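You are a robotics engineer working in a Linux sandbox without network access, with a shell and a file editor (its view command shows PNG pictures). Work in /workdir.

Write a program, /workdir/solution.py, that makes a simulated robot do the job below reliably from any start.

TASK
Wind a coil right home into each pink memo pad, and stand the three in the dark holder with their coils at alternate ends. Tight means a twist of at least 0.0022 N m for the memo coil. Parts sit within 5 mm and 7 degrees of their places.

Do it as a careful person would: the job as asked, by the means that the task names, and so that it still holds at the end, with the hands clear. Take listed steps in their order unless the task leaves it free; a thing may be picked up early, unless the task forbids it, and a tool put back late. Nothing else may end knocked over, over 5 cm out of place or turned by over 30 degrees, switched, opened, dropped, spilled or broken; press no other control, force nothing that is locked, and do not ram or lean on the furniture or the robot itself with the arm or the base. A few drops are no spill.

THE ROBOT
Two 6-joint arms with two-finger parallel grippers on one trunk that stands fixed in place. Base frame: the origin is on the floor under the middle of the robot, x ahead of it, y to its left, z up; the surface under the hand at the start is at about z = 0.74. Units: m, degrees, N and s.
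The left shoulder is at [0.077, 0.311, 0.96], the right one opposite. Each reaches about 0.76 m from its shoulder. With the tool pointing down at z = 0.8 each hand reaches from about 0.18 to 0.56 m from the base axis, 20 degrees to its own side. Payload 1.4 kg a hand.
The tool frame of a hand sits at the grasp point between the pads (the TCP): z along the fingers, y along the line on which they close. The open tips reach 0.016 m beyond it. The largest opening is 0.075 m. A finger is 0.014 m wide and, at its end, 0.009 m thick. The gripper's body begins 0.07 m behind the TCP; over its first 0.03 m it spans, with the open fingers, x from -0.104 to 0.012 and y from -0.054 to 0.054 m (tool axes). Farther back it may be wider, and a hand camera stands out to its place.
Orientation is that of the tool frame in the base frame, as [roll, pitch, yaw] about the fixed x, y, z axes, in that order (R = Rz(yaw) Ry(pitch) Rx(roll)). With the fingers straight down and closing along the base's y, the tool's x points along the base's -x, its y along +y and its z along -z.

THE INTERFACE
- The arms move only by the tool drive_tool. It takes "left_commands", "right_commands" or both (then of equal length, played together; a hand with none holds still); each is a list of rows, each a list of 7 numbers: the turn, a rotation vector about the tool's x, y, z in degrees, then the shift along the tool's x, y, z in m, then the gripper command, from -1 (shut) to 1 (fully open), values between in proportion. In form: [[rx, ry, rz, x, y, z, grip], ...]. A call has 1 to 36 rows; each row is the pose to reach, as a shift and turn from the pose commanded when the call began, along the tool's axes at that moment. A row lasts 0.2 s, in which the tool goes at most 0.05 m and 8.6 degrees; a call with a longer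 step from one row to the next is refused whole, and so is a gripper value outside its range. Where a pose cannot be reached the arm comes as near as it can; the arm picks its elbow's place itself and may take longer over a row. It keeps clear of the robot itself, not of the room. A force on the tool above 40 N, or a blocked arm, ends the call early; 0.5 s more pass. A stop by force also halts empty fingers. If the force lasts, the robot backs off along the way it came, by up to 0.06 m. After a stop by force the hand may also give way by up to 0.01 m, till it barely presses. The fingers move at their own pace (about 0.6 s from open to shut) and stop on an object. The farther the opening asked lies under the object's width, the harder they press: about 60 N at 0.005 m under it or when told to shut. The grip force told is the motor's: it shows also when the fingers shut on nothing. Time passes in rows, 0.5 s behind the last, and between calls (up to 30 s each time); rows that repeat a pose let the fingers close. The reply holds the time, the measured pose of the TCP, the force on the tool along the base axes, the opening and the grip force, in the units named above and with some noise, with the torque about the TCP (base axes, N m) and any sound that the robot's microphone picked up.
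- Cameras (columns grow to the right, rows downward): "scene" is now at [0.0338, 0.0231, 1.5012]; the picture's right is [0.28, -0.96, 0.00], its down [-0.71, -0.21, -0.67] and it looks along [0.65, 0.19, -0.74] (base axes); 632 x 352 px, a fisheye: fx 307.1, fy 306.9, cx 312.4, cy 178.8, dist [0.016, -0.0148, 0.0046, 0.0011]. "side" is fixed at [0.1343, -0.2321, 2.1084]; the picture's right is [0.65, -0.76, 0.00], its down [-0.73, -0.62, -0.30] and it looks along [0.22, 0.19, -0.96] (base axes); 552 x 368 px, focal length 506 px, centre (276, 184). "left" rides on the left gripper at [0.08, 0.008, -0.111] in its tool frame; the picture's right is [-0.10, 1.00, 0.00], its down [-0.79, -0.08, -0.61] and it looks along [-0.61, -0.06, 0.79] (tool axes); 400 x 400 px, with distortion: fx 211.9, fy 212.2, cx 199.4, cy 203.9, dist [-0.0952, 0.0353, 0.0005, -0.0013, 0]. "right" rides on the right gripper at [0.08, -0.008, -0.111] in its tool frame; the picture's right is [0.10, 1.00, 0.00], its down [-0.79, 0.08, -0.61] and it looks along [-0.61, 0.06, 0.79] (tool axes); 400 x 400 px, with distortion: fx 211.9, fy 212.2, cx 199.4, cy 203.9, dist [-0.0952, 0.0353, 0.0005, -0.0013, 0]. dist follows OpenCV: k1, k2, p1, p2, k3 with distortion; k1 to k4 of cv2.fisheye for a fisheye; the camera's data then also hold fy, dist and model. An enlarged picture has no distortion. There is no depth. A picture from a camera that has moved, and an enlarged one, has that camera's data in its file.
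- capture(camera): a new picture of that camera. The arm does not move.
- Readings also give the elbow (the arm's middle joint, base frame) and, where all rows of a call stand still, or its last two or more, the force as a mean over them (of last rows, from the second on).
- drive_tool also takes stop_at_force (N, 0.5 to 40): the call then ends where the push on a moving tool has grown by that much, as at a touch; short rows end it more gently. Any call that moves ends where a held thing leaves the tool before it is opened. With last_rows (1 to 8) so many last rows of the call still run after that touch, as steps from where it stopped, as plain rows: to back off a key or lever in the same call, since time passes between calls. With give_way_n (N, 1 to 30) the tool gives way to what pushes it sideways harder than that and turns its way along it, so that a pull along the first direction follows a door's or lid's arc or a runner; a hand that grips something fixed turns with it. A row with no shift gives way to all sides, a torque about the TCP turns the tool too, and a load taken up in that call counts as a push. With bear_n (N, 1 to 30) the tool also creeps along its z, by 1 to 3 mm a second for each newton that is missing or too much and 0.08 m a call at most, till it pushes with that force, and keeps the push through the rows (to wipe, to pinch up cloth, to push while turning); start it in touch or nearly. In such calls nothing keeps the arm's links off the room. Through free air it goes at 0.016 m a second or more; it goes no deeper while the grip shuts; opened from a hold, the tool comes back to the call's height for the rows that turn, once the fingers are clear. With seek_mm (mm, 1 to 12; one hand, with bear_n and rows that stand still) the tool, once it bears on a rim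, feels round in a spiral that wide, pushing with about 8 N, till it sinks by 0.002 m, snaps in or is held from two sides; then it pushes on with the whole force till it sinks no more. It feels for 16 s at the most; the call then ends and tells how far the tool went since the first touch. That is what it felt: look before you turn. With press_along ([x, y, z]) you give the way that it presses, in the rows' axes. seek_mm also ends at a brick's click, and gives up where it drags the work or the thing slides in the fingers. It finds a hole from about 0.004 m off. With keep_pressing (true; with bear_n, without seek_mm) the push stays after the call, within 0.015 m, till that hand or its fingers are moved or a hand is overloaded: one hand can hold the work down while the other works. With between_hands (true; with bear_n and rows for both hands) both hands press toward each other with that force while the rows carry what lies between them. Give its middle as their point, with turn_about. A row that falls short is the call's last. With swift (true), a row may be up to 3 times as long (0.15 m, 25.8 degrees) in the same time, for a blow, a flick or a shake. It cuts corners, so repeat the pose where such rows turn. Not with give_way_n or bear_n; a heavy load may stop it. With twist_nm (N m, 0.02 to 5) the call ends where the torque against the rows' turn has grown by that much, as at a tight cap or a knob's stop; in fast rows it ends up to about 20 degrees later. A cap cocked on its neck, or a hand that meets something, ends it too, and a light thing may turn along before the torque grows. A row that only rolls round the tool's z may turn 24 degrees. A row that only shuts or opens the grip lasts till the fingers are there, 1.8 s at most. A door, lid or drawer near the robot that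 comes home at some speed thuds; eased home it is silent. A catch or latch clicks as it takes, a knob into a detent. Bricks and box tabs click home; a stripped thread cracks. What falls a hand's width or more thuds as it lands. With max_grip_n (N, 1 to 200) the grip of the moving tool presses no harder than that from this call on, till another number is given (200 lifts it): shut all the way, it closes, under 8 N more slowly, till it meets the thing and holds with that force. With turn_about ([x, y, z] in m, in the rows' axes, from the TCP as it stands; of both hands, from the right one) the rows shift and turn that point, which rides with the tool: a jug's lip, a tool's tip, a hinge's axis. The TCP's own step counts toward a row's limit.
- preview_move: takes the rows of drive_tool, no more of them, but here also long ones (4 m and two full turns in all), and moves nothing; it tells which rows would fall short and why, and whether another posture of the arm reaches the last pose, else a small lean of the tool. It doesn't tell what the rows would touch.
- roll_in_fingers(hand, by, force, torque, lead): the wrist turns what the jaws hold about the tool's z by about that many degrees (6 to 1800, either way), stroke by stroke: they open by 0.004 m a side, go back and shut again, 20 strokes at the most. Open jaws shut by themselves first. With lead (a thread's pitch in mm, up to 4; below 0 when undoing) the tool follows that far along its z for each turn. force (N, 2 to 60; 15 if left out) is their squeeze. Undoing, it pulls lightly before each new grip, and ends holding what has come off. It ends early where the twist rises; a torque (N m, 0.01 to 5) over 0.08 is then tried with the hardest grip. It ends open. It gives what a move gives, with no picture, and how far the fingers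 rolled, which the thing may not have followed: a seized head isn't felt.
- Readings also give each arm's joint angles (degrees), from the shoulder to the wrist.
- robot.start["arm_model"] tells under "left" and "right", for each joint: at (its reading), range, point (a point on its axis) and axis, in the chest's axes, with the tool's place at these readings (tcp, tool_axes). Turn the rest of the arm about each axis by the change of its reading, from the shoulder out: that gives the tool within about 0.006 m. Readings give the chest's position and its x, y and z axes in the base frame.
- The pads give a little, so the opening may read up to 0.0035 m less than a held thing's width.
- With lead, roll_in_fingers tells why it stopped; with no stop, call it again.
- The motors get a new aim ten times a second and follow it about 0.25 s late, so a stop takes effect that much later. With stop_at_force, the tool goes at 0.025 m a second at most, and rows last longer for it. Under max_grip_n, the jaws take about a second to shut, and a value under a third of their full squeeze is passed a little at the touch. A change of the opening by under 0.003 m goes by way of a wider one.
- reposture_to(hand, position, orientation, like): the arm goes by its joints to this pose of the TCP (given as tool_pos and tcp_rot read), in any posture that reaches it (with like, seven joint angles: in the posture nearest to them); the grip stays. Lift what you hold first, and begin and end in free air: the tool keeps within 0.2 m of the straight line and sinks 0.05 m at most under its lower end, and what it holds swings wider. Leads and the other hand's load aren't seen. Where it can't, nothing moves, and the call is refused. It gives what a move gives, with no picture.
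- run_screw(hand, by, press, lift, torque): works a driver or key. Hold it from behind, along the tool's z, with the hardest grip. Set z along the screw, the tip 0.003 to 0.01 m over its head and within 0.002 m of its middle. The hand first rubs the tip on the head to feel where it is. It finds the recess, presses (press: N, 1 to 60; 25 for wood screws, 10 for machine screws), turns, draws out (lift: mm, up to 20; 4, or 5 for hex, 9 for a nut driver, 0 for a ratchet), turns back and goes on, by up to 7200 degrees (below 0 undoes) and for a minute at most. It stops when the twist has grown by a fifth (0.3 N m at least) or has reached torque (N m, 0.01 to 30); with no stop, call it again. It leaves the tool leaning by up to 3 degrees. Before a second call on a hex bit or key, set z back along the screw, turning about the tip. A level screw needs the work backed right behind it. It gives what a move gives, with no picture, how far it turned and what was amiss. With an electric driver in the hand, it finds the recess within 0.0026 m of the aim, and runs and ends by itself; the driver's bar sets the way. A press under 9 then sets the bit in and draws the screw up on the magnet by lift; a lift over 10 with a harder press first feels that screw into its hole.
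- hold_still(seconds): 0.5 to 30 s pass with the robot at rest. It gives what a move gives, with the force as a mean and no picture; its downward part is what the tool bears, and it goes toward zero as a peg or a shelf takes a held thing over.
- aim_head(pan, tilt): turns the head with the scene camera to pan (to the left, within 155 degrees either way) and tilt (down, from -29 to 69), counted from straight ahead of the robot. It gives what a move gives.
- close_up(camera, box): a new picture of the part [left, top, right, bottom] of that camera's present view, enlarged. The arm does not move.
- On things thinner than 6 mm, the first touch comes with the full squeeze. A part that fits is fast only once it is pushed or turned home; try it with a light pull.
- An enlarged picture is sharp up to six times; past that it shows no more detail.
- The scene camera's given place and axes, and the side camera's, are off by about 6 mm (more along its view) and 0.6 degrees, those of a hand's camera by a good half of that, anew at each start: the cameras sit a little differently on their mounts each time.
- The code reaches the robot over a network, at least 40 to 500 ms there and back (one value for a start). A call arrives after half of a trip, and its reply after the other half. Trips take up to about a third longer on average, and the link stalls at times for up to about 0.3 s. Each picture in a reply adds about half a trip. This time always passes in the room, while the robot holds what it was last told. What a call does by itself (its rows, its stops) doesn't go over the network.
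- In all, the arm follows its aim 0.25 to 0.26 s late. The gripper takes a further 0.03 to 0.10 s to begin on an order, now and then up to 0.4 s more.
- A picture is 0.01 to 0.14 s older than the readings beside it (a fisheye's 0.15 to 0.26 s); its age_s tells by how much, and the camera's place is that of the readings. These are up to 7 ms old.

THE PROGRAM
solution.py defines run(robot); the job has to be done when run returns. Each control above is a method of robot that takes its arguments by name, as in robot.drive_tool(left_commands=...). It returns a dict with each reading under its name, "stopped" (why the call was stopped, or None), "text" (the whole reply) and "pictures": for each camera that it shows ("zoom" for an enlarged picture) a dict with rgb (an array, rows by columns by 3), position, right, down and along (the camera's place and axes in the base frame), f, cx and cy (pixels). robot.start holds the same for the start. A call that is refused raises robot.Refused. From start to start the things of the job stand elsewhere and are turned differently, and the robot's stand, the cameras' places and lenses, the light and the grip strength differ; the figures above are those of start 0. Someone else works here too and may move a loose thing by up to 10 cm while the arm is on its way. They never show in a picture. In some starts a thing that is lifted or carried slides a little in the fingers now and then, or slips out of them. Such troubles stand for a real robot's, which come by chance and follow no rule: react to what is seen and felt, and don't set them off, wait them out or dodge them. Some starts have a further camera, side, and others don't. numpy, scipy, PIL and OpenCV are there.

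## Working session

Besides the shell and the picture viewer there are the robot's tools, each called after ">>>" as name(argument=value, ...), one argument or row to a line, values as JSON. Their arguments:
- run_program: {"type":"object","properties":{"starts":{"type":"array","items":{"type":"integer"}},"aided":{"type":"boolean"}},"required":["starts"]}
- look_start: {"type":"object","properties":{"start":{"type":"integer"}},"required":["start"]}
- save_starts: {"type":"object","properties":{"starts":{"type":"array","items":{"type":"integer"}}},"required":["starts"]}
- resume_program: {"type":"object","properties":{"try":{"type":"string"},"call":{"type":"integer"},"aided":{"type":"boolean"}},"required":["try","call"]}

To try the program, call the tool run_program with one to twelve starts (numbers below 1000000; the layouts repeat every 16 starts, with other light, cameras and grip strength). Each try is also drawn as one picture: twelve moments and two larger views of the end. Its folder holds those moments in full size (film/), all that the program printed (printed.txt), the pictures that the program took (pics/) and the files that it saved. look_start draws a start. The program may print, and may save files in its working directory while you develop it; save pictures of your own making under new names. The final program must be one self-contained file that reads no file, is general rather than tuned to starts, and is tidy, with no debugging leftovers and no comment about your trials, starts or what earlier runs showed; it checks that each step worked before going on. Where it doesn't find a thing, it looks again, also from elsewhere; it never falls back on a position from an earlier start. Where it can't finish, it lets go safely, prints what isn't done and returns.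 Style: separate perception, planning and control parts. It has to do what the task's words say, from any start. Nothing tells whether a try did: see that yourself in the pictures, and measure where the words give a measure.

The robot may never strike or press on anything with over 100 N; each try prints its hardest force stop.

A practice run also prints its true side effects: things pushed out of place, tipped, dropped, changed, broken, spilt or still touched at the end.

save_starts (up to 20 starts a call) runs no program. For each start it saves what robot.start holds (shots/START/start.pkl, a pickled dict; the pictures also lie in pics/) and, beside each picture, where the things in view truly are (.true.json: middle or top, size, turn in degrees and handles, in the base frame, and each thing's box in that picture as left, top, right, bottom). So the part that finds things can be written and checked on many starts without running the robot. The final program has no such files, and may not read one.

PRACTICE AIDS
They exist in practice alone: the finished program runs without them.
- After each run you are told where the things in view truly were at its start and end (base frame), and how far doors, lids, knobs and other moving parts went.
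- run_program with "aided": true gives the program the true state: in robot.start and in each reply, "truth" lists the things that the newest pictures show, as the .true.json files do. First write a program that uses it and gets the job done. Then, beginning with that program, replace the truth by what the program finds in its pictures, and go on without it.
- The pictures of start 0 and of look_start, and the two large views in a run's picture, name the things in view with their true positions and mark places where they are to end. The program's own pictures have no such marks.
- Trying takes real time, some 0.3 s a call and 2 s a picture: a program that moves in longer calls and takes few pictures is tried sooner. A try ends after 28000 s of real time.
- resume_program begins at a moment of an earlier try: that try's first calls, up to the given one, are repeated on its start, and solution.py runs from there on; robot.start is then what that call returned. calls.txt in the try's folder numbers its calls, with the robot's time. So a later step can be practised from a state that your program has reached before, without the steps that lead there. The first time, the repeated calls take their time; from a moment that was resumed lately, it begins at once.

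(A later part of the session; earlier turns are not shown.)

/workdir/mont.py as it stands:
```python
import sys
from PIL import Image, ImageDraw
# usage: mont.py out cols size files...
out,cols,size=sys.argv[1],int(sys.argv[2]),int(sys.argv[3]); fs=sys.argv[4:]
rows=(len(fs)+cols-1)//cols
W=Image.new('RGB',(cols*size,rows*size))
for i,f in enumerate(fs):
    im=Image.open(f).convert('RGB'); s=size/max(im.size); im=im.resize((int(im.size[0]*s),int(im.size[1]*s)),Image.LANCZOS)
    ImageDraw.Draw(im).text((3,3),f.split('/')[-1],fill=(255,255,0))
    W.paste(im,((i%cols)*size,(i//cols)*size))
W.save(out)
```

```bash
cd /workdir && ls && cat lib.py vis.py
```

```text
cal.py
dev.py
e1.py
e2.py
e3.py
e4.py
e5.py
e6.py
e7.py
e8.py
kin.py
lib.py
meas.py
mont.py
pics
poses.pkl
reach.py
res.py
runs
shots
solution.py
start0
t1.py
t2.py
t3.py
t4.py
vis.py
import numpy as np, pickle, cv2
from PIL import Image
from scipy.spatial.transform import Rotation as Rot
np.set_printoptions(precision=4, suppress=True, linewidth=200)
DOWN=np.diag([-1.,1,-1])
def Rz(a): return Rot.from_euler('z',a,degrees=True).as_matrix()
def Ry(a): return Rot.from_euler('y',a,degrees=True).as_matrix()
def Rx(a): return Rot.from_euler('x',a,degrees=True).as_matrix()
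def tool(yaw,pitch,roll=0):
    "pitch>0: fingers lean outward (+x at yaw 0)"
    return Rz(yaw)@Rx(roll)@Ry(-pitch)@DOWN
def rv(R): return Rot.from_matrix(R).as_rotvec(degrees=True)
def Rv(v): return Rot.from_rotvec(v,degrees=True).as_matrix()
class Bot:
    def __init__(s,robot):
        s.r=robot; s.last=robot.start; s.log=[]; s.n=0
        s.cmd={h:s.pose(h) for h in('left','right')}
        s.grip={'left':1.,'right':1.}
    def pose(s,h):
        return np.array(s.last[h+'_tool_pos']),Rot.from_euler('xyz',s.last[h+'_tcp_rot'],degrees=True).as_matrix()
    def note(s,r,tag=''):
        if 'left_tool_pos' in r: s.last=r
        s.log.append((tag,{k:v for k,v in r.items() if k!='pictures'},{h:(c[0].copy(),c[1].copy()) for h,c in s.cmd.items()}))
        return r
    def path(s,h,poses,grip=None,tag='',**kw):
        for i in range(0,len(poses),36):
            p0,R0=s.cmd[h]; rows=[]
            for P in poses[i:i+36]:
                p,R=P[:2]
                g=P[2] if len(P)>2 else (s.grip[h] if grip is None else grip)
                rows.append([*map(float,rv(R0.T@R)),*map(float,R0.T@(p-p0)),float(g)])
            r=s.r.drive_tool(**{h+'_commands':rows},**kw)
            s.cmd[h]=(np.array(p,float),R); s.grip[h]=g
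            s.note(r,tag)
            if r['stopped']:
                print('STOPPED',r['stopped']); s.cmd[h]=s.pose(h); break
        return r
    def move(s,h,p,R=None,grip=None,step=0.03,ang=8,hold=1,**kw):
        p0,R0=s.cmd[h]; p=np.array(p,float); R=R0 if R is None else R
        w=rv(R@R0.T)
        n=int(max(1,np.ceil(np.linalg.norm(p-p0)/step),np.ceil(np.linalg.norm(w)/ang)))
        poses=[(p0+(p-p0)*k/n,Rv(w*k/n)@R0) for k in range(1,n+1)]
        return s.path(h,poses+[poses[-1]]*hold,grip,**kw)
    def setgrip(s,h,g,n=1,**kw):
        return s.path(h,[s.cmd[h]]*n,g,**kw)
    def show(s,h,tag=''):
        p,R=s.pose(h);pc,Rc=s.cmd[h];L=s.last
        print(tag,h,'t',L['time_s'],'p',p,'d(mm)',np.round((p-pc)*1e3,1),'dR',np.round(rv(R@Rc.T),1),'q',L[h+'_joint angles'],'F',L[h+'_ft_force'],'T',L[h+'_torque'],'gap',L[h+'_finger_gap'],L[h+'_grasp_force'],{k:v for k,v in L.items() if 'sound' in k or 'short' in k})
    def pic(s,cam,name,box=None):
        r=s.r.capture(camera=cam) if box is None else s.r.close_up(camera=cam,box=[int(v) for v in box])
        p=r['pictures'][cam if box is None else 'zoom']
        Image.fromarray(p['rgb']).save(name+'.png')
        pickle.dump(dict(pic={k:v for k,v in p.items() if k!='rgb'},state={k:v for k,v in s.last.items() if k!='pictures'},cmd=s.cmd,truth=r.get('truth'),box=box,cam=cam),open(name+'.pkl','wb'))
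        s.truth=r.get('truth')
        return p
    def save(s):
        pickle.dump(s.log,open('log.pkl','wb'))
import numpy as np, cv2
from scipy.spatial.transform import Rotation as Rot
from scipy.ndimage import map_coordinates, gaussian_filter1d

def frame(R=None, p=(0,0,0)):
    T=np.eye(4); T[:3,3]=p
    if R is not None: T[:3,:3]=R
    return T
def inv(T): return frame(T[:3,:3].T, -T[:3,:3].T@T[:3,3])
def apply(T,P): return np.asarray(P)@T[:3,:3].T+T[:3,3]
def nudge(v): return frame(Rot.from_rotvec(v[:3]).as_matrix(), v[3:6])
def twist(T): return np.r_[Rot.from_matrix(T[:3,:3]).as_rotvec(),T[:3,3]]

class View:
    def __init__(s,pic):
        s.rgb=np.asarray(pic['rgb'],np.float32)
        U,_,V=np.linalg.svd(np.array([pic['right'],pic['down'],pic['along']],float).T)
        s.T=frame(U@V,pic['position'])
        s.f=np.array([pic['f'],pic.get('fy',pic['f'])]); s.c=np.array([pic['cx'],pic['cy']])-0.5
        s.model=pic.get('model'); s.dist=pic.get('dist')
    def pixels(s,P):
        xy=P[...,:2]/np.maximum(P[...,2:],1e-3)
        r2=(xy**2).sum(-1,keepdims=True)
        if s.model=='fisheye':
            r=np.sqrt(r2)+1e-12; t=np.arctan(r); k=s.dist
            xy=xy*t*(1+k[0]*t**2+k[1]*t**4+k[2]*t**6+k[3]*t**8)/r
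        elif s.model is not None:
            k1,k2,p1,p2,k3=s.dist; x,y=xy[...,:1],xy[...,1:]
            xy=xy*(1+k1*r2+k2*r2**2+k3*r2**3)+np.concatenate([2*p1*x*y+p2*(r2+2*x*x),p1*(r2+2*y*y)+2*p2*x*y],-1)
        return xy*s.f+s.c
    def rays(s,uv):
        uv=np.asarray(uv,float); P=np.concatenate([(uv-s.c)/s.f,np.ones(uv.shape[:-1]+(1,))],-1)
        if s.model is not None:
            for _ in range(25): P[...,:2]+=(uv-s.pixels(P))/s.f
        return P
    def sample(s,uv,img=None):
        img=s.rgb if img is None else img
        sh=uv.shape[:-1]; m=uv.reshape(-1,2)
        if img.ndim==2: return map_coordinates(img,[m[:,1],m[:,0]],order=1,mode='nearest').reshape(sh)
        return np.stack([map_coordinates(img[...,k],[m[:,1],m[:,0]],order=1,mode='nearest') for k in range(img.shape[2])],-1).reshape(sh+(-1,))
    def inside(s,uv,m=3):
        h,w=s.rgb.shape[:2]
        return (uv[...,0]>m)&(uv[...,0]<w-1-m)&(uv[...,1]>m)&(uv[...,1]<h-1-m)

CLOTH,WOOD,DARK,PINK,WHITE,STEEL,NONE=range(7)
def chroma(rgb):
    rgb=rgb+6.0
    s=rgb.sum(-1,keepdims=True)
    n=rgb/s
    return np.stack([n[...,0]-n[...,2], (n[...,0]+n[...,2])/2-n[...,1]],-1)
TONE=chroma(np.array([[105,135,165],[175,130,85],[105,65,45],[205,28,108],[215,212,228],[180,180,190],[0,0,0]],float))

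def box(lo,hi,mat,edges=True):
    return (np.array(lo)*1e-3,np.array(hi)*1e-3,(mat,)*3 if np.isscalar(mat) else mat,edges)
G=dict(rx=69.5,ry=94.1,rsx=61,rsy=86.5,cx=79.3,cy=24.8,csx=70.8,hx=69.3,hy=62.8,hsx=60.7,hsy=55.2,th=12.2,sr=3.7,sz=0.65,wx0=-28.2,wx1=49.8,wi=4.8,wo=8.8,wh=20,px=45,py=4.05,pz=58)
def rack_model(G=G):
    B=[box((-G['rx'],-G['ry'],-G['th']),(G['rx'],G['ry'],0),WOOD)]
    for y in(-55,0,55):
        for s in(-1,1):
            a,b=sorted((y+s*G['wi'],y+s*G['wo']))
            B.append(box((G['wx0'],a,0),(G['wx1'],b,G['wh']),WOOD))
    B.append(box((-G['rx']-.2,-36,-G['th']),(-G['rx'],36,0),NONE,False))
    return B,[(sx*G['rsx'],sy*G['rsy']) for sx in(-1,1) for sy in(-1,1)]
def board_model(G=G):
    B=[box((-G['cx'],-G['cy'],-G['th']),(G['cx'],G['cy'],0),WOOD)]
    for x in(-50,0,50): B.append(box((x-8,-8,0),(x+8,8,78),NONE,False))
    return B,[(sx*G['csx'],0) for sx in(-1,1)]
def holder_model(G=G):
    B=[box((-G['hx'],-G['hy'],-G['th']),(G['hx'],G['hy'],0),DARK)]
    for y,d in((-34,1),(0,-1),(34,1)):
        for s in(-1,1):
            a,b=sorted((y+s*G['wi'],y+s*G['wo'])); c,e=sorted((d*G['wx0'],d*G['wx1']))
            B.append(box((c,a,0),(e,b,G['wh']),DARK))
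    B.append(box((-G['hx']-.2,-36,-G['th']),(-G['hx'],36,0),NONE,False))
    return B,[(sx*G['hsx'],sy*G['hsy']) for sx in(-1,1) for sy in(-1,1)]
def pad_model(G=G):
    return [box((-G['px'],-G['py'],0),(G['px'],G['py'],G['pz']),(WHITE,PINK,WHITE))],[]

def outline(model,G=G,step=0.004,counts=None):
    "points and tangents along a model's edges"
    P=[];D=[];K=[]
    for lo,hi,mat,edges in model[0]:
        if not edges: continue
        for a in range(3):
            b,c=(a+1)%3,(a+2)%3
            n=max(1,int(round((hi[a]-lo[a])/step))) if counts is None else counts.pop(0)
            K.append(n)
            m=min(0.002,(hi[a]-lo[a])/3)
            for u in(lo,hi):
                for v in(lo,hi):
                    q=np.zeros((n,3)); q[:,a]=lo[a]+m+(hi[a]-lo[a]-2*m)*(np.arange(n)+.5)/n; q[:,b]=u[b]; q[:,c]=v[c]
                    P.append(q); D.append(np.tile(np.eye(3)[a],(n,1)))
    t=np.arange(12)*np.pi/6
    for x,y in model[1]:
        P.append(np.c_[x+G['sr']*np.cos(t),y+G['sr']*np.sin(t),np.full(12,G['sz'])]*1e-3); D.append(np.c_[-np.sin(t),np.cos(t),0*t])
    return np.vstack(P),np.vstack(D),K

def cast(things,origin,dirs,G=G):
    "material and distance of the first hit; things = [(model,T)]"
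    best=np.full(len(dirs),np.inf); mat=np.full(len(dirs),CLOTH)
    for model,T in things:
        Ti=inv(T); o=apply(Ti,origin); d=dirs@Ti[:3,:3].T; d=np.where(abs(d)<1e-9,1e-9,d)
        for k,(lo,hi,m,_) in enumerate(model[0]):
            a=(lo-o)/d;b=(hi-o)/d; near=np.minimum(a,b); t=near.max(1)
            hit=(t<np.maximum(a,b).min(1))&(t>0)&(t<best)
            best[hit]=t[hit]; mat[hit]=np.array(m)[near[hit].argmax(1)]
        for x,y in model[1]:
            t=(G['sz']*1e-3-o[2])/d[:,2]; q=o+d*t[:,None]
            hit=(np.hypot(q[:,0]-x*1e-3,q[:,1]-y*1e-3)<G['sr']*1e-3)&(t>0)&(t<best)
            best[hit]=t[hit]; mat[hit]=STEEL
    return mat,best

def visible_edges(view,Tc,things,G=G,side=2.0):
    out=[]
    Ti=inv(Tc)
    for i,(model,T) in enumerate(things):
        P,D,_=outline(model,G)
        if not len(P): continue
        C=apply(Ti@T,P); C2=apply(Ti@T,P+1e-4*D)
        uv=view.pixels(C); t=view.pixels(C2)-uv; L=np.linalg.norm(t,axis=1)
        ok=(C[:,2]>0.03)&view.inside(uv,5)&(np.hypot(C[:,0],C[:,1])<1.5*C[:,2])&(L>0.2*view.f[0]*1e-4/np.maximum(C[:,2],1e-3))
        idx=np.flatnonzero(ok)
        if not len(idx): continue
        n=np.c_[-t[idx,1],t[idx,0]]/L[idx,None]
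        _,dist=cast(things,Tc[:3,3],C[idx]@Tc[:3,:3].T,G)
        mats=[cast(things,Tc[:3,3],view.rays(uv[idx]+s*n)@Tc[:3,:3].T,G)[0] for s in(-side,-0.3,0.3,side)]
        k=(dist>0.995)&(mats[0]==mats[1])&(mats[2]==mats[3])&(mats[1]!=mats[2])&(mats[1]!=NONE)&(mats[2]!=NONE)
        k&=np.linalg.norm(TONE[mats[1]]-TONE[mats[2]],axis=1)>0.1
        out.append(dict(thing=np.full(k.sum(),i),idx=idx[k],P=P[idx[k]],uv=uv[idx[k]],n=n[k],a=mats[1][k],b=mats[2][k]))
    return {k:np.concatenate([o[k] for o in out]) for k in out[0]}

def search(view,E,uv,reach):
    "offset along the normal of the colour edge; nan where none"
    s=np.arange(-reach-3,reach+3.01,0.5)
    prof=view.sample(uv[:,None]+s[None,:,None]*E['n'][:,None])
    ch=chroma(prof)
    A,B=TONE[E['a']],TONE[E['b']]; d=B-A; L=np.linalg.norm(d,axis=1); u=d/L[:,None]
    g=np.einsum('nsk,nk->ns',ch,u)
    w=4
    resp=(g[:,2*w:]-g[:,:-2*w])/L[:,None]
    miss=np.linalg.norm(ch[:,:-2*w]-A[:,None],axis=2)+np.linalg.norm(ch[:,2*w:]-B[:,None],axis=2)
    sharp=(g[:,w+1:-w+1]-g[:,w-1:-w-1])/L[:,None]
    score=np.minimum(resp,1)+sharp-1.5*miss-0.2*(s[w:-w]/reach)**2
    score[:,:2]=score[:,-2:]=-9
    k=score.argmax(1); r=np.arange(len(k))
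    ok=(resp[r,k]>0.4)&(miss[r,k]<0.3)
    k=k+w
    for _ in range(2):
        win=prof[r[:,None],np.clip(k[:,None]+np.arange(-4,5),0,len(s)-1)]
        lo,hi=win[:,0],win[:,-1]; e=hi-lo
        frac=np.einsum('nsk,nk->ns',win-lo[:,None],e)/np.maximum((e*e).sum(1),1)[:,None]
        j=np.clip((frac[:,1:-1]<0.5).sum(1),0,7)
        f0,f1=frac[r,j],frac[r,j+1]
        off=s[k]+0.5*(j-4+np.clip((0.5-f0)/np.maximum(f1-f0,1e-3),0,1))
        k=np.clip(np.round((off-s[0])*2).astype(int),4,len(s)-5)
    ok&=np.linalg.norm(e,axis=1)>20
    return np.where(ok,off,np.nan)

def coarse(view,Tc,things,reach,G=G):
    E=visible_edges(view,Tc,things,G,3.0)
    ch=chroma(cv2.GaussianBlur(view.rgb,(0,0),1.0))
    like=np.exp(-((ch[None]-TONE[:,None,None])**2).sum(-1)/(2*0.09**2))
    pts=np.r_[E['uv']-3*E['n'],E['uv']+3*E['n']]; 
    rays=view.rays(pts); N=len(E['uv']); h,w=ch.shape[:2]
    best=(-1,None)
    stepa=2.0/view.f[0]
    for rz in(0,-0.04,0.04):
      for rx in np.arange(-reach,reach+1e-9,stepa):
        ry=np.arange(-reach,reach+1e-9,stepa)
        R=Rot.from_rotvec(np.c_[0*ry+rx,ry,0*ry+rz]).as_matrix()
        uv=np.round(view.pixels(np.einsum('nk,mkj->mnj',rays,R))).astype(int)
        x=np.clip(uv[...,0],0,w-1);y=np.clip(uv[...,1],0,h-1)
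        sc=(like[E['a'],y[:,:N],x[:,:N]]*like[E['b'],y[:,N:],x[:,N:]]).mean(1)
        if sc.max()>best[0]: best=(sc.max(),R[sc.argmax()])
    return Tc@frame(best[1]),best[0]

def fit_camera(view,Tc,things,reaches=(8,5,3,2),G=G):
    for reach in reaches:
        E=visible_edges(view,Tc,things,G)
        off=search(view,E,E['uv'],reach); ok=np.isfinite(off)
        n0=len(off)
        E={k:v[ok] for k,v in E.items()}; E['hit']=E['uv']+off[ok,None]*E['n']
        W=np.zeros((ok.sum(),3))
        for i,(m,T) in enumerate(things): W[E['thing']==i]=apply(T,E['P'][E['thing']==i])
        res=lambda T:((view.pixels(apply(inv(T),W))-E['hit'])*E['n']).sum(1)
        T0=Tc
        for it in range(6):
            r=res(Tc); J=np.stack([(res(Tc@nudge(e*1e-6))-r)/1e-6 for e in np.eye(6)],1)
            c=max(0.5,reach*0.6**it); w=1/(1+(r/c)**2)**2
            pri=np.r_[[1/0.05**2]*3,[1/0.01**2]*3]*reach**2
            H=J.T@(J*w[:,None])
            Tc=Tc@nudge(-np.linalg.solve(H+np.diag(pri),J.T@(w*r)))
    r=res(Tc); E['r']=r
    return Tc,E,(abs(r)<1).sum()/n0,H
```

```bash
cd /workdir && cat cal.py res.py e8.py e4.py; ls runs; ls runs/010_start10
```

```text
from scipy.optimize import least_squares
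JJ=[0,1,3,4,5,6]
def rot_about(a,t):
    K=np.array([[0,-a[2],a[1]],[a[2],0,-a[0]],[-a[1],a[0],0]])
    return np.eye(3)+np.sin(t)*K+(1-np.cos(t))*K@K
class Kin:
    def __init__(s,start,h):
        m=start['arm_model'][h]; c=np.array(start['chest position']); s.h=h
        s.a=np.array([m['axis'][j] for j in JJ],float); s.a/=np.linalg.norm(s.a,axis=1)[:,None]
        s.p=np.array([m['point'][j] for j in JJ])+c; s.q0=np.radians(m['at'])[JJ]
        U,_,V=np.linalg.svd(np.array(m['tool_axes']).T); s.T0=frame(U@V,np.array(m['tcp'])+c)
        s.lim=np.radians(m['range'])[JJ]; s.x=np.zeros(12); s.obs=[]
    def fk(s,q,jac=False):
        T=np.eye(4); A=[];P=[]
        for a,p,t in zip(s.a,s.p,q-s.q0):
            A.append(T[:3,:3]@a); P.append(T[:3,:3]@p+T[:3,3])
            R=rot_about(a,t); T=T@frame(R,p-R@p)
        T=T@s.T0
        if jac: A=np.array(A); return T,np.r_[A.T,np.cross(A,T[:3,3]-np.array(P)).T]
        return T
    def ik(s,T,q):
        for _ in range(30):
            F,J=s.fk(q,True); e=np.r_[Rot.from_matrix(T[:3,:3]@F[:3,:3].T).as_rotvec(),T[:3,3]-F[:3,3]]
            if abs(e).max()<1e-6: break
            d=np.linalg.solve(J.T@J+1e-6*np.eye(6),J.T@e); q=q+d*min(1,0.3/abs(d).max())
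        return q,abs(e).max()<1e-4
    def true(s,T,q,x=None):
        x=s.x if x is None else x
        return s.fk(q+x[:6])@inv(s.fk(q))@T
    def learn(s,T,q,Tcam_read,Tcam,H):
        w,V=np.linalg.eigh(np.linalg.inv(np.linalg.inv(H/1.0+1e-3*np.eye(6))*4+np.diag([0.002**2]*3+[0.0005**2]*3)))
        s.obs.append((T,q,inv(T)@Tcam_read,Tcam,(V*np.sqrt(w)).T))
        def res(x):
            return np.concatenate([W@twist(inv(C)@s.true(T,q,x)@M@nudge(x[6:])) for T,q,M,C,W in s.obs]+[x/np.r_[[0.03]*6,[0.005]*3,[0.003]*3]])
        s.x=least_squares(res,s.x,x_scale=0.01).x
class CBot(Bot):
    def __init__(s,robot,things):
        super().__init__(robot); s.k={h:Kin(robot.start,h) for h in('left','right')}; s.things=things
    def q(s,h): return np.radians(s.last[h+'_joint angles'])[JJ]
    def T(s,h): p,R=s.pose(h); return frame(R,p)
    def Ttrue(s,h): return s.k[h].true(s.T(h),s.q(h))
    def look(s,h,name,learn=True):
        pic=s.pic(h,name); v=View(pic); k=s.k[h]; T=s.T(h)
        Tc=k.true(T,s.q(h))@inv(T)@v.T@nudge(k.x[6:]); T0=Tc
        if len(k.obs)<2: Tc,_=coarse(v,Tc,s.things,0.12)
        Tc,E,qual,H=fit_camera(v,Tc,s.things,(8,5,3,2) if len(k.obs)<2 else (5,3,2))
        e=twist(inv(T0)@Tc)
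        print('look',name,'%.2f'%qual,len(E['r']),np.round(np.degrees(e[:3]),2),np.round(e[3:]*1e3,1))
        if learn: k.learn(T,s.q(h),v.T,Tc,H)
        s.cam=Tc; s.view=v
        return pic
    def tocmd(s,h,Ts):
        k=s.k[h]; q=s.q(h)+k.x[:6]; out=[]
        for T in Ts:
            q,ok=k.ik(T,q)
            if not ok or (q-k.x[:6]<k.lim[:,0]).any() or (q-k.x[:6]>k.lim[:,1]).any(): print('UNREACH',np.degrees(q))
            C=k.fk(q-k.x[:6]); out.append((C[:3,3],C[:3,:3]))
        return out
    def goto(s,h,T,**kw):
        p,R=s.tocmd(h,[T])[0]; return s.move(h,p,R,**kw)
    def follow(s,h,Ts,**kw):
        return s.path(h,s.tocmd(h,Ts),**kw)
def at(P,yaw,pitch,ahead=0.008):
    R=tool(yaw,pitch); return frame(R,np.array(P)-R[:,2]*ahead)
def gapcmd(g): return g/0.075*2-1
def world(x,y):
    th=[(rack_model(G),frame(p=(x,y,.752))),(board_model(G),frame(p=(x+.01,y+.17,.752))),(holder_model(G),frame(p=(x,y-.3,.752)))]
    return th+[(pad_model(G),frame(p=(x,y+k*.055,.752))) for k in(-1,0,1)]
def boxat(pic,P,half):
    v=View(pic); u=v.pixels(apply(inv(v.T),np.array(P))); return [u[0]-half,u[1]-half,u[0]+half,u[1]+half]
def tr(b,tag=''):
    for t in b.truth or []:
        if 'leaflet' not in t['name']: print('   ',tag,t['name'][-4:],t['centre'],t['yaw'],t['tilt'],{k:v for k,v in t.items() if k not in('name','centre','yaw','tilt','size','foot_top_z')} or '')
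def resume(robot,run,start,things,xs=None,idx=-1):
    st=pickle.load(open(f'/workdir/shots/{start}/start.pkl','rb'))
    class R: pass
    r=R(); r.start=st
    b=CBot(r,things); b.r=robot
    log=pickle.load(open(f'/workdir/runs/{run}/log.pkl','rb'))
    b.last=log[idx][1]; b.cmd=dict(log[idx][2])
    for h,x in (xs or {}).items(): b.k[h].x=np.array(x); 
    b.scene=None
    return b
def snap(b,name,A,h='left',zoom=[150,110,250,210]):
    if b.scene is None: b.scene=b.pic('scene','sc')
    b.pic('scene',name+'s',boxat(b.scene,A,24)); t1=b.truth
    b.pic(h,name+'h',zoom)
    seen=[]
    for t in t1+b.truth:
        if np.hypot(t['centre'][0]-A[0]-(.044 if 'pad' in t['name'] else 0),t['centre'][1]-A[1])<.03 and t['name'] not in seen:
            seen.append(t['name']); print('    ',name,t['name'][-4:],t['centre'],t['yaw'],t['tilt'],{k:v for k,v in t.items() if k not in('name','centre','yaw','tilt','size')})
def run(robot):
    X,Y=.465,.18; h='left'
    b=resume(robot,'007_start10',10,world(X,Y),{h:pickle.load(open('/workdir/runs/007_start10/x.pkl','rb'))})
    b.grip[h]=-1
    def st(tag):
        T=robot.close_up(camera=h,box=[100,50,300,250])['truth']
        s=''
        for t in T:
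            if abs(t['centre'][1]-.235)<.02: s+=f" {t['name'][-4:]} {t['centre'][:2]} foot {t['foot_top_z'][0]} y{t['yaw']} t{t['tilt']}"
        print(tag,s,'F',b.last[h+'_ft_force'],'dz %.1f'%((b.pose(h)[0]-b.cmd[h][0])[2]*1e3))
    try:
        for dx,dy,y0 in((0,0,70),(0,0,-50),(0,2.5,20),(3,0,20),(-2,0,20)):
            A=np.array([X-.044+dx*1e-3,Y+.055+dy*1e-3,0]); print('--',dx,dy,y0)
            b.follow(h,[at(A+[0,0,.875],a,15) for a in np.linspace(0,y0,10)])
            z=.8645
            b.goto(h,at(A+[0,0,z+max(y0,0)/360*.0076],y0,15),step=.002); st('down')
            b.follow(h,[at(A+[0,0,z+a/360*.0076],a,15) for a in np.linspace(y0,-110,24)]); st('turned')
            b.goto(h,at(A+[0,0,z+.004],-110,15),step=.002); st('pulled')
            b.goto(h,at(A+[0,0,z-.001],-110,15),step=.002)
            b.follow(h,[at(A+[0,0,z+.002+a/360*.0076],a,15) for a in np.linspace(-110,70,24)])
            b.goto(h,at(A+[0,0,.875],70,15),step=.002); st('off')
            b.follow(h,[at(A+[0,0,.875],a,15) for a in np.linspace(70,0,10)])
    finally: b.save()
def run(robot):
    X,Y=.465,.18; h='left'
    b=resume(robot,'007_start10',10,world(X,Y),{h:pickle.load(open('/workdir/runs/007_start10/x.pkl','rb'))})
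    b.grip[h]=-1
    try:
        A=np.array([X-.044,Y+.055,0])
        z=.88
        for k,z in enumerate((.872,.869,.866,.863)):
            b.goto(h,at(A+[0,0,z],0,15),step=.002); b.show(h,z); snap(b,f'd{k}',A+[0,0,.82])
        yaw=0
        for k in range(3):
            Ts=[at(A+[0,0,z+(yaw-a)/360*.0076],yaw-a,15) for a in np.arange(8,41,8)]; yaw-=40
            b.follow(h,Ts); b.show(h,yaw); snap(b,f't{k}',A+[0,0,.82])
    finally: b.save()
002_start1
003_start0
004_start0
005_start10
006_start10
006_start3
007_start10
008_start10
009_start10
010_start10
011_start10
012_start10
calls.txt
film
film.png
log.pkl
pics
printed.txt
sc.pkl
sc.png
solution.py
t0h.pkl
t0h.png
t0s.pkl
t0s.png
t1h.pkl
t1h.png
t1s.pkl
t1s.png
t2h.pkl
t2h.png
t2s.pkl
t2s.png
t3h.pkl
t3h.png
t3s.pkl
t3s.png
t4h.pkl
t4h.png
t4s.pkl
t4s.png
t5h.pkl
t5h.png
t5s.pkl
t5s.png
t6h.pkl
t6h.png
t6s.pkl
t6s.png
t7_0h.pkl
t7_0h.png
t7_0s.pkl
t7_0s.png
t7_1h.pkl
t7_1h.png
t7_1s.pkl
t7_1s.png
t7_2h.pkl
t7_2h.png
t7_2s.pkl
t7_2s.png
t8_0h.pkl
t8_0h.png
t8_0s.pkl
t8_0s.png
t8_1h.pkl
t8_1h.png
t8_1s.pkl
t8_1s.png
t8_2h.pkl
t8_2h.png
t8_2s.pkl
t8_2s.png
t9_0h.pkl
t9_0h.png
t9_0s.pkl
t9_0s.png
t9_1h.pkl
t9_1h.png
t9_1s.pkl
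t9_1s.png
t9_2h.pkl
t9_2h.png
t9_2s.pkl
t9_2s.png
```

View /workdir/start0/pics/000_scene.png

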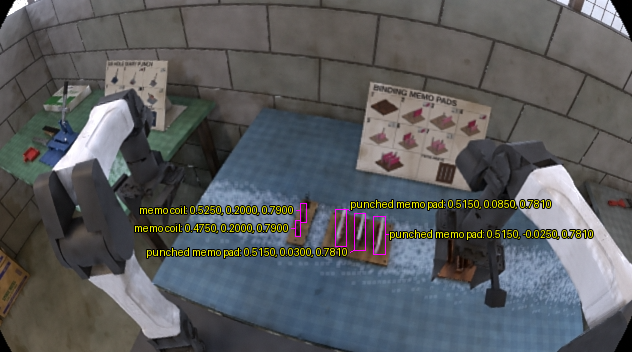

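View /workdir/runs/010_start10/film.png

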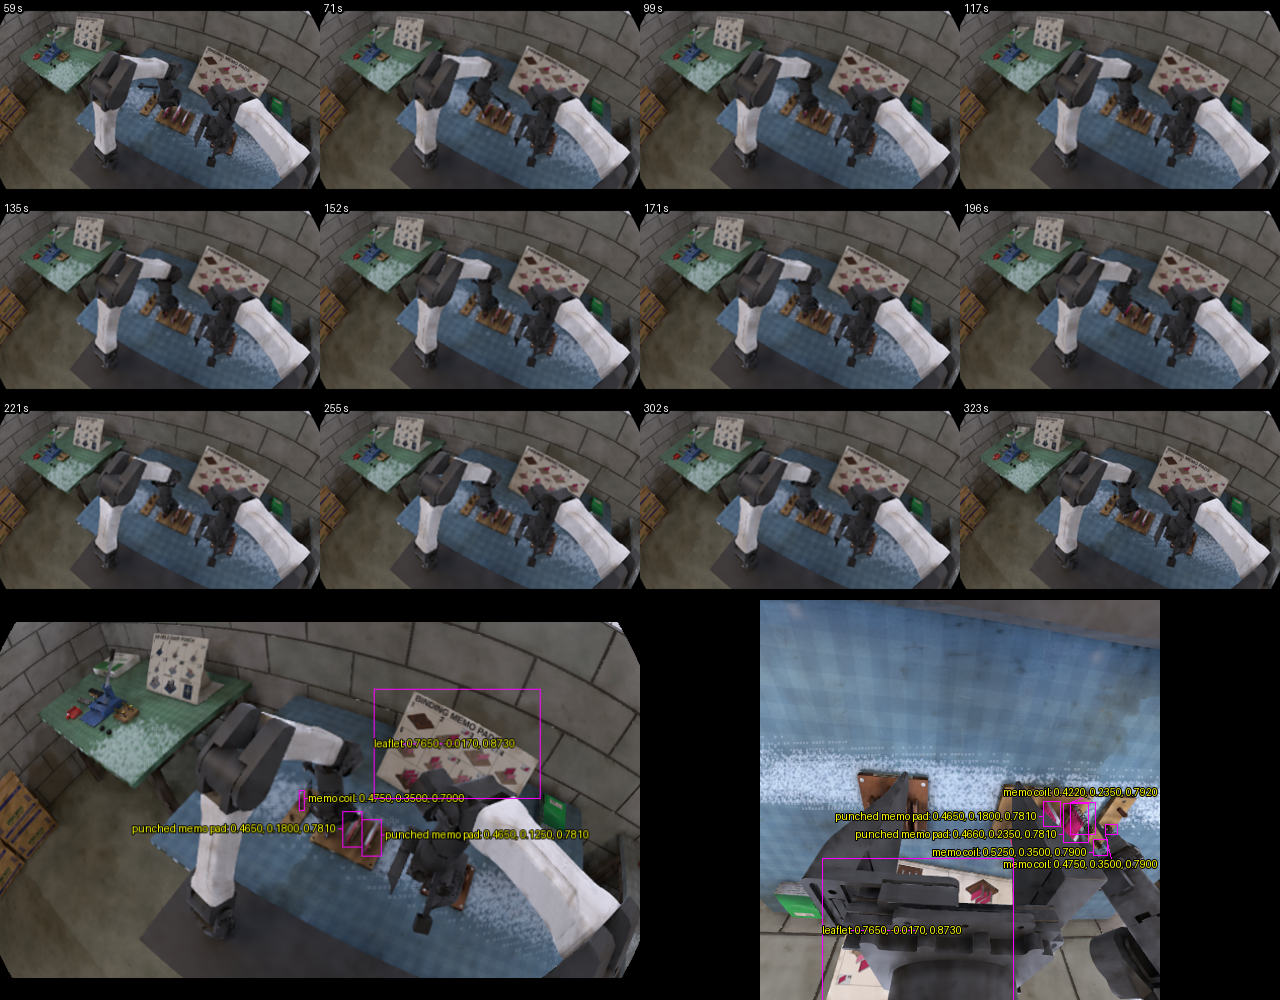

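```bash
cd /workdir && cat runs/010_start10/solution.py | tail -40; cat shots/0/pics/000_scene.true.json | head -c 5000; ls runs/006_start10 runs/007_start10 runs/011_start10
```

```text
    for t in b.truth or []:
        if 'leaflet' not in t['name']: print('   ',tag,t['name'][-4:],t['centre'],t['yaw'],t['tilt'],{k:v for k,v in t.items() if k not in('name','centre','yaw','tilt','size','foot_top_z')} or '')
def resume(robot,run,start,things,xs=None,idx=-1):
    st=pickle.load(open(f'/workdir/shots/{start}/start.pkl','rb'))
    class R: pass
    r=R(); r.start=st
    b=CBot(r,things); b.r=robot
    log=pickle.load(open(f'/workdir/runs/{run}/log.pkl','rb'))
    b.last=log[idx][1]; b.cmd=dict(log[idx][2])
    for h,x in (xs or {}).items(): b.k[h].x=np.array(x); 
    b.scene=None
    return b
def snap(b,name,A,h='left',zoom=[150,110,250,210]):
    if b.scene is None: b.scene=b.pic('scene','sc')
    b.pic('scene',name+'s',boxat(b.scene,A,24)); t1=b.truth
    b.pic(h,name+'h',zoom)
    seen=[]
    for t in t1+b.truth:
        if np.hypot(t['centre'][0]-A[0]-(.044 if 'pad' in t['name'] else 0),t['centre'][1]-A[1])<.03 and t['name'] not in seen:
            seen.append(t['name']); print('    ',name,t['name'][-4:],t['centre'],t['yaw'],t['tilt'],{k:v for k,v in t.items() if k not in('name','centre','yaw','tilt','size')})
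def run(robot):
    X,Y=.465,.18; h='left'
    b=resume(robot,'009_start10',10,world(X,Y),{h:pickle.load(open('/workdir/runs/007_start10/x.pkl','rb'))})
    b.grip[h]=gapcmd(.028)
    try:
        A=np.array([X-.044,Y+.055,0])
        foot=.788
        for k in range(10):
            z=max(foot+.076-.016,.826)
            b.follow(h,[at(A+[0,0,z],a,15) for a in np.linspace(-120,85,26)[1:]]+[at(A+[0,0,z],85,15)])
            b.setgrip(h,-1,2,max_grip_n=8)
            if k<7:
                r=b.follow(h,[at(A+[0,0,z+(a-85)/360*.0076],a,15) for a in np.linspace(85,-120,26)[1:]]); b.show(h,'turned'); snap(b,f't{k}',A+[0,0,.82])
            else:
              for j,(a0,a1) in enumerate(((85,20),(20,-50),(-50,-120))):
                r=b.follow(h,[at(A+[0,0,z+(a-85)/360*.0076],a,15) for a in np.linspace(a0,a1,10)[1:]]); b.show(h,'turned'); snap(b,f't{k}_{j}',A+[0,0,.82])
                print([k for k in r if k not in b.log[0][1]])
            foot-=205/360*.0076
            b.setgrip(h,gapcmd(.028),2)
    finally: b.save()
{"time_s": 0.0, "things": [{"name": "punched memo pad", "centre": [0.515, -0.025, 0.781], "size": [0.09, 0.008, 0.058], "yaw": 0.0, "tilt": 0, "foot_top_z": [0.752, 0.81], "box": [373, 216, 385, 254]}, {"name": "punched memo pad", "centre": [0.515, 0.03, 0.781], "size": [0.09, 0.008, 0.058], "yaw": 0.0, "tilt": 0, "foot_top_z": [0.752, 0.81], "box": [354, 213, 365, 250]}, {"name": "punched memo pad", "centre": [0.515, 0.085, 0.781], "size": [0.09, 0.008, 0.058], "yaw": 0.0, "tilt": 0, "foot_top_z": [0.752, 0.81], "box": [335, 209, 346, 246]}, {"name": "memo coil", "centre": [0.475, 0.2, 0.79], "size": [0.015, 0.015, 0.076], "yaw": -90.0, "tilt": 0, "foot_top_z": [0.752, 0.828], "box": [295, 220, 300, 236]}, {"name": "memo coil", "centre": [0.525, 0.2, 0.79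], "size": [0.015, 0.015, 0.076], "yaw": -90.0, "tilt": 0, "foot_top_z": [0.752, 0.828], "box": [300, 203, 306, 222]}, {"name": "memo coil", "centre": [0.575, 0.2, 0.79], "size": [0.015, 0.015, 0.076], "yaw": -90.0, "tilt": 0, "foot_top_z": [0.752, 0.828]}]}runs/006_start10:
c0.pkl
c0.png
c0z0.pkl
c0z0.png
c0z1.pkl
c0z1.png
c0z2.pkl
c0z2.png
c1.pkl
c1.png
c1z0.pkl
c1z0.png
c1z1.pkl
c1z1.png
c1z2.pkl
c1z2.png
c2.pkl
c2.png
c2z0.pkl
c2z0.png
c2z1.pkl
c2z1.png
calls.txt
film
film.png
k00.pkl
k00.png
k01.pkl
k01.png
k02.pkl
k02.png
k03.pkl
k03.png
k04.pkl
k04.png
k05.pkl
k05.png
k06.pkl
k06.png
k07.pkl
k07.png
k08.pkl
k08.png
k09.pkl
k09.png
k10.pkl
k10.png
k11.pkl
k11.png
k12.pkl
k12.png
k13.pkl
k13.png
k14.pkl
k14.png
k15.pkl
k15.png
k16.pkl
k16.png
k17.pkl
k17.png
k18.pkl
k18.png
k19.pkl
k19.png
k20.pkl
k20.png
k21.pkl
k21.png
k22.pkl
k22.png
k23.pkl
k23.png
k24.pkl
k24.png
k25.pkl
k25.png
log.pkl
pics
printed.txt
r00.pkl
r00.png
r01.pkl
r01.png
r01z.pkl
r01z.png
r02.pkl
r02.png
r03.pkl
r03.png
r03z.pkl
r03z.png
r04.pkl
r04.png
r05.pkl
r05.png
r06.pkl
r06.png
r06z.pkl
r06z.png
r07.pkl
r07.png
r08.pkl
r08.png
solution.py

runs/007_start10:
calls.txt
film
film.png
g0.pkl
g0.png
g1.pkl
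g1.png
g2.pkl
g2.png
g3.pkl
g3.png
k0.pkl
k0.png
k1.pkl
k1.png
k2.pkl
k2.png
k3.pkl
k3.png
k4.pkl
k4.png
log.pkl
pics
printed.txt
s0.pkl
s0.png
s0z.pkl
s0z.png
s1z.pkl
s1z.png
s2z.pkl
s2z.png
s3z.pkl
s3z.png
solution.py
x.pkl

runs/011_start10:
calls.txt
f0.pkl
f0.png
f0z.pkl
f0z.png
f15.pkl
f15.png
f15z.pkl
f15z.png
f45.pkl
f45.png
f45z.pkl
f45z.png
f75.pkl
f75.png
f75z.pkl
f75z.png
film
film.png
log.pkl
pics
printed.txt
r0.pkl
r0.png
r0z.pkl
r0z.png
r1.pkl
r1.png
r1z.pkl
r1z.png
solution.py
```

```bash
cd /workdir && ls runs/003_start0 runs/004_start0 runs/005_start10 | head -120; python3 mont.py /tmp/m1.png 4 400 runs/007_start10/g0.png runs/007_start10/g1.png runs/007_start10/g2.png runs/007_start10/g3.png runs/007_start10/s0.png runs/007_start10/s0z.png runs/007_start10/s1z.png runs/007_start10/s2z.png runs/010_start10/t0h.png runs/010_start10/t0s.png runs/010_start10/t9_2h.png runs/010_start10/t9_2s.png
```

```text
runs/003_start0:
calls.txt
coil2.png
film
film.png
holder.png
pics
printed.txt
rack.png
rack2.png
sheet.png
sheet2.png
solution.py

runs/004_start0:
calls.txt
film
film.png
pads.png
pads_side.png
pics
printed.txt
s1.png
s2.png
s3.png
s4.png
s5.png
solution.py

runs/005_start10:
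a0.pkl
a0.png
a1.pkl
a1.png
a1z.pkl
a1z.png
a2.pkl
a2.png
a2z.pkl
a2z.png
a3.pkl
a3.png
a3z.pkl
a3z.png
a4.pkl
a4.png
a4z.pkl
a4z.png
a5.pkl
a5.png
a5z.pkl
a5z.png
a6.pkl
a6.png
a6d.pkl
a6d.png
a6s.pkl
a6s.png
a6z.pkl
a6z.png
b0.pkl
b0.png
b0z.pkl
b0z.png
calls.txt
film
film.png
log.pkl
pics
printed.txt
solution.py
```

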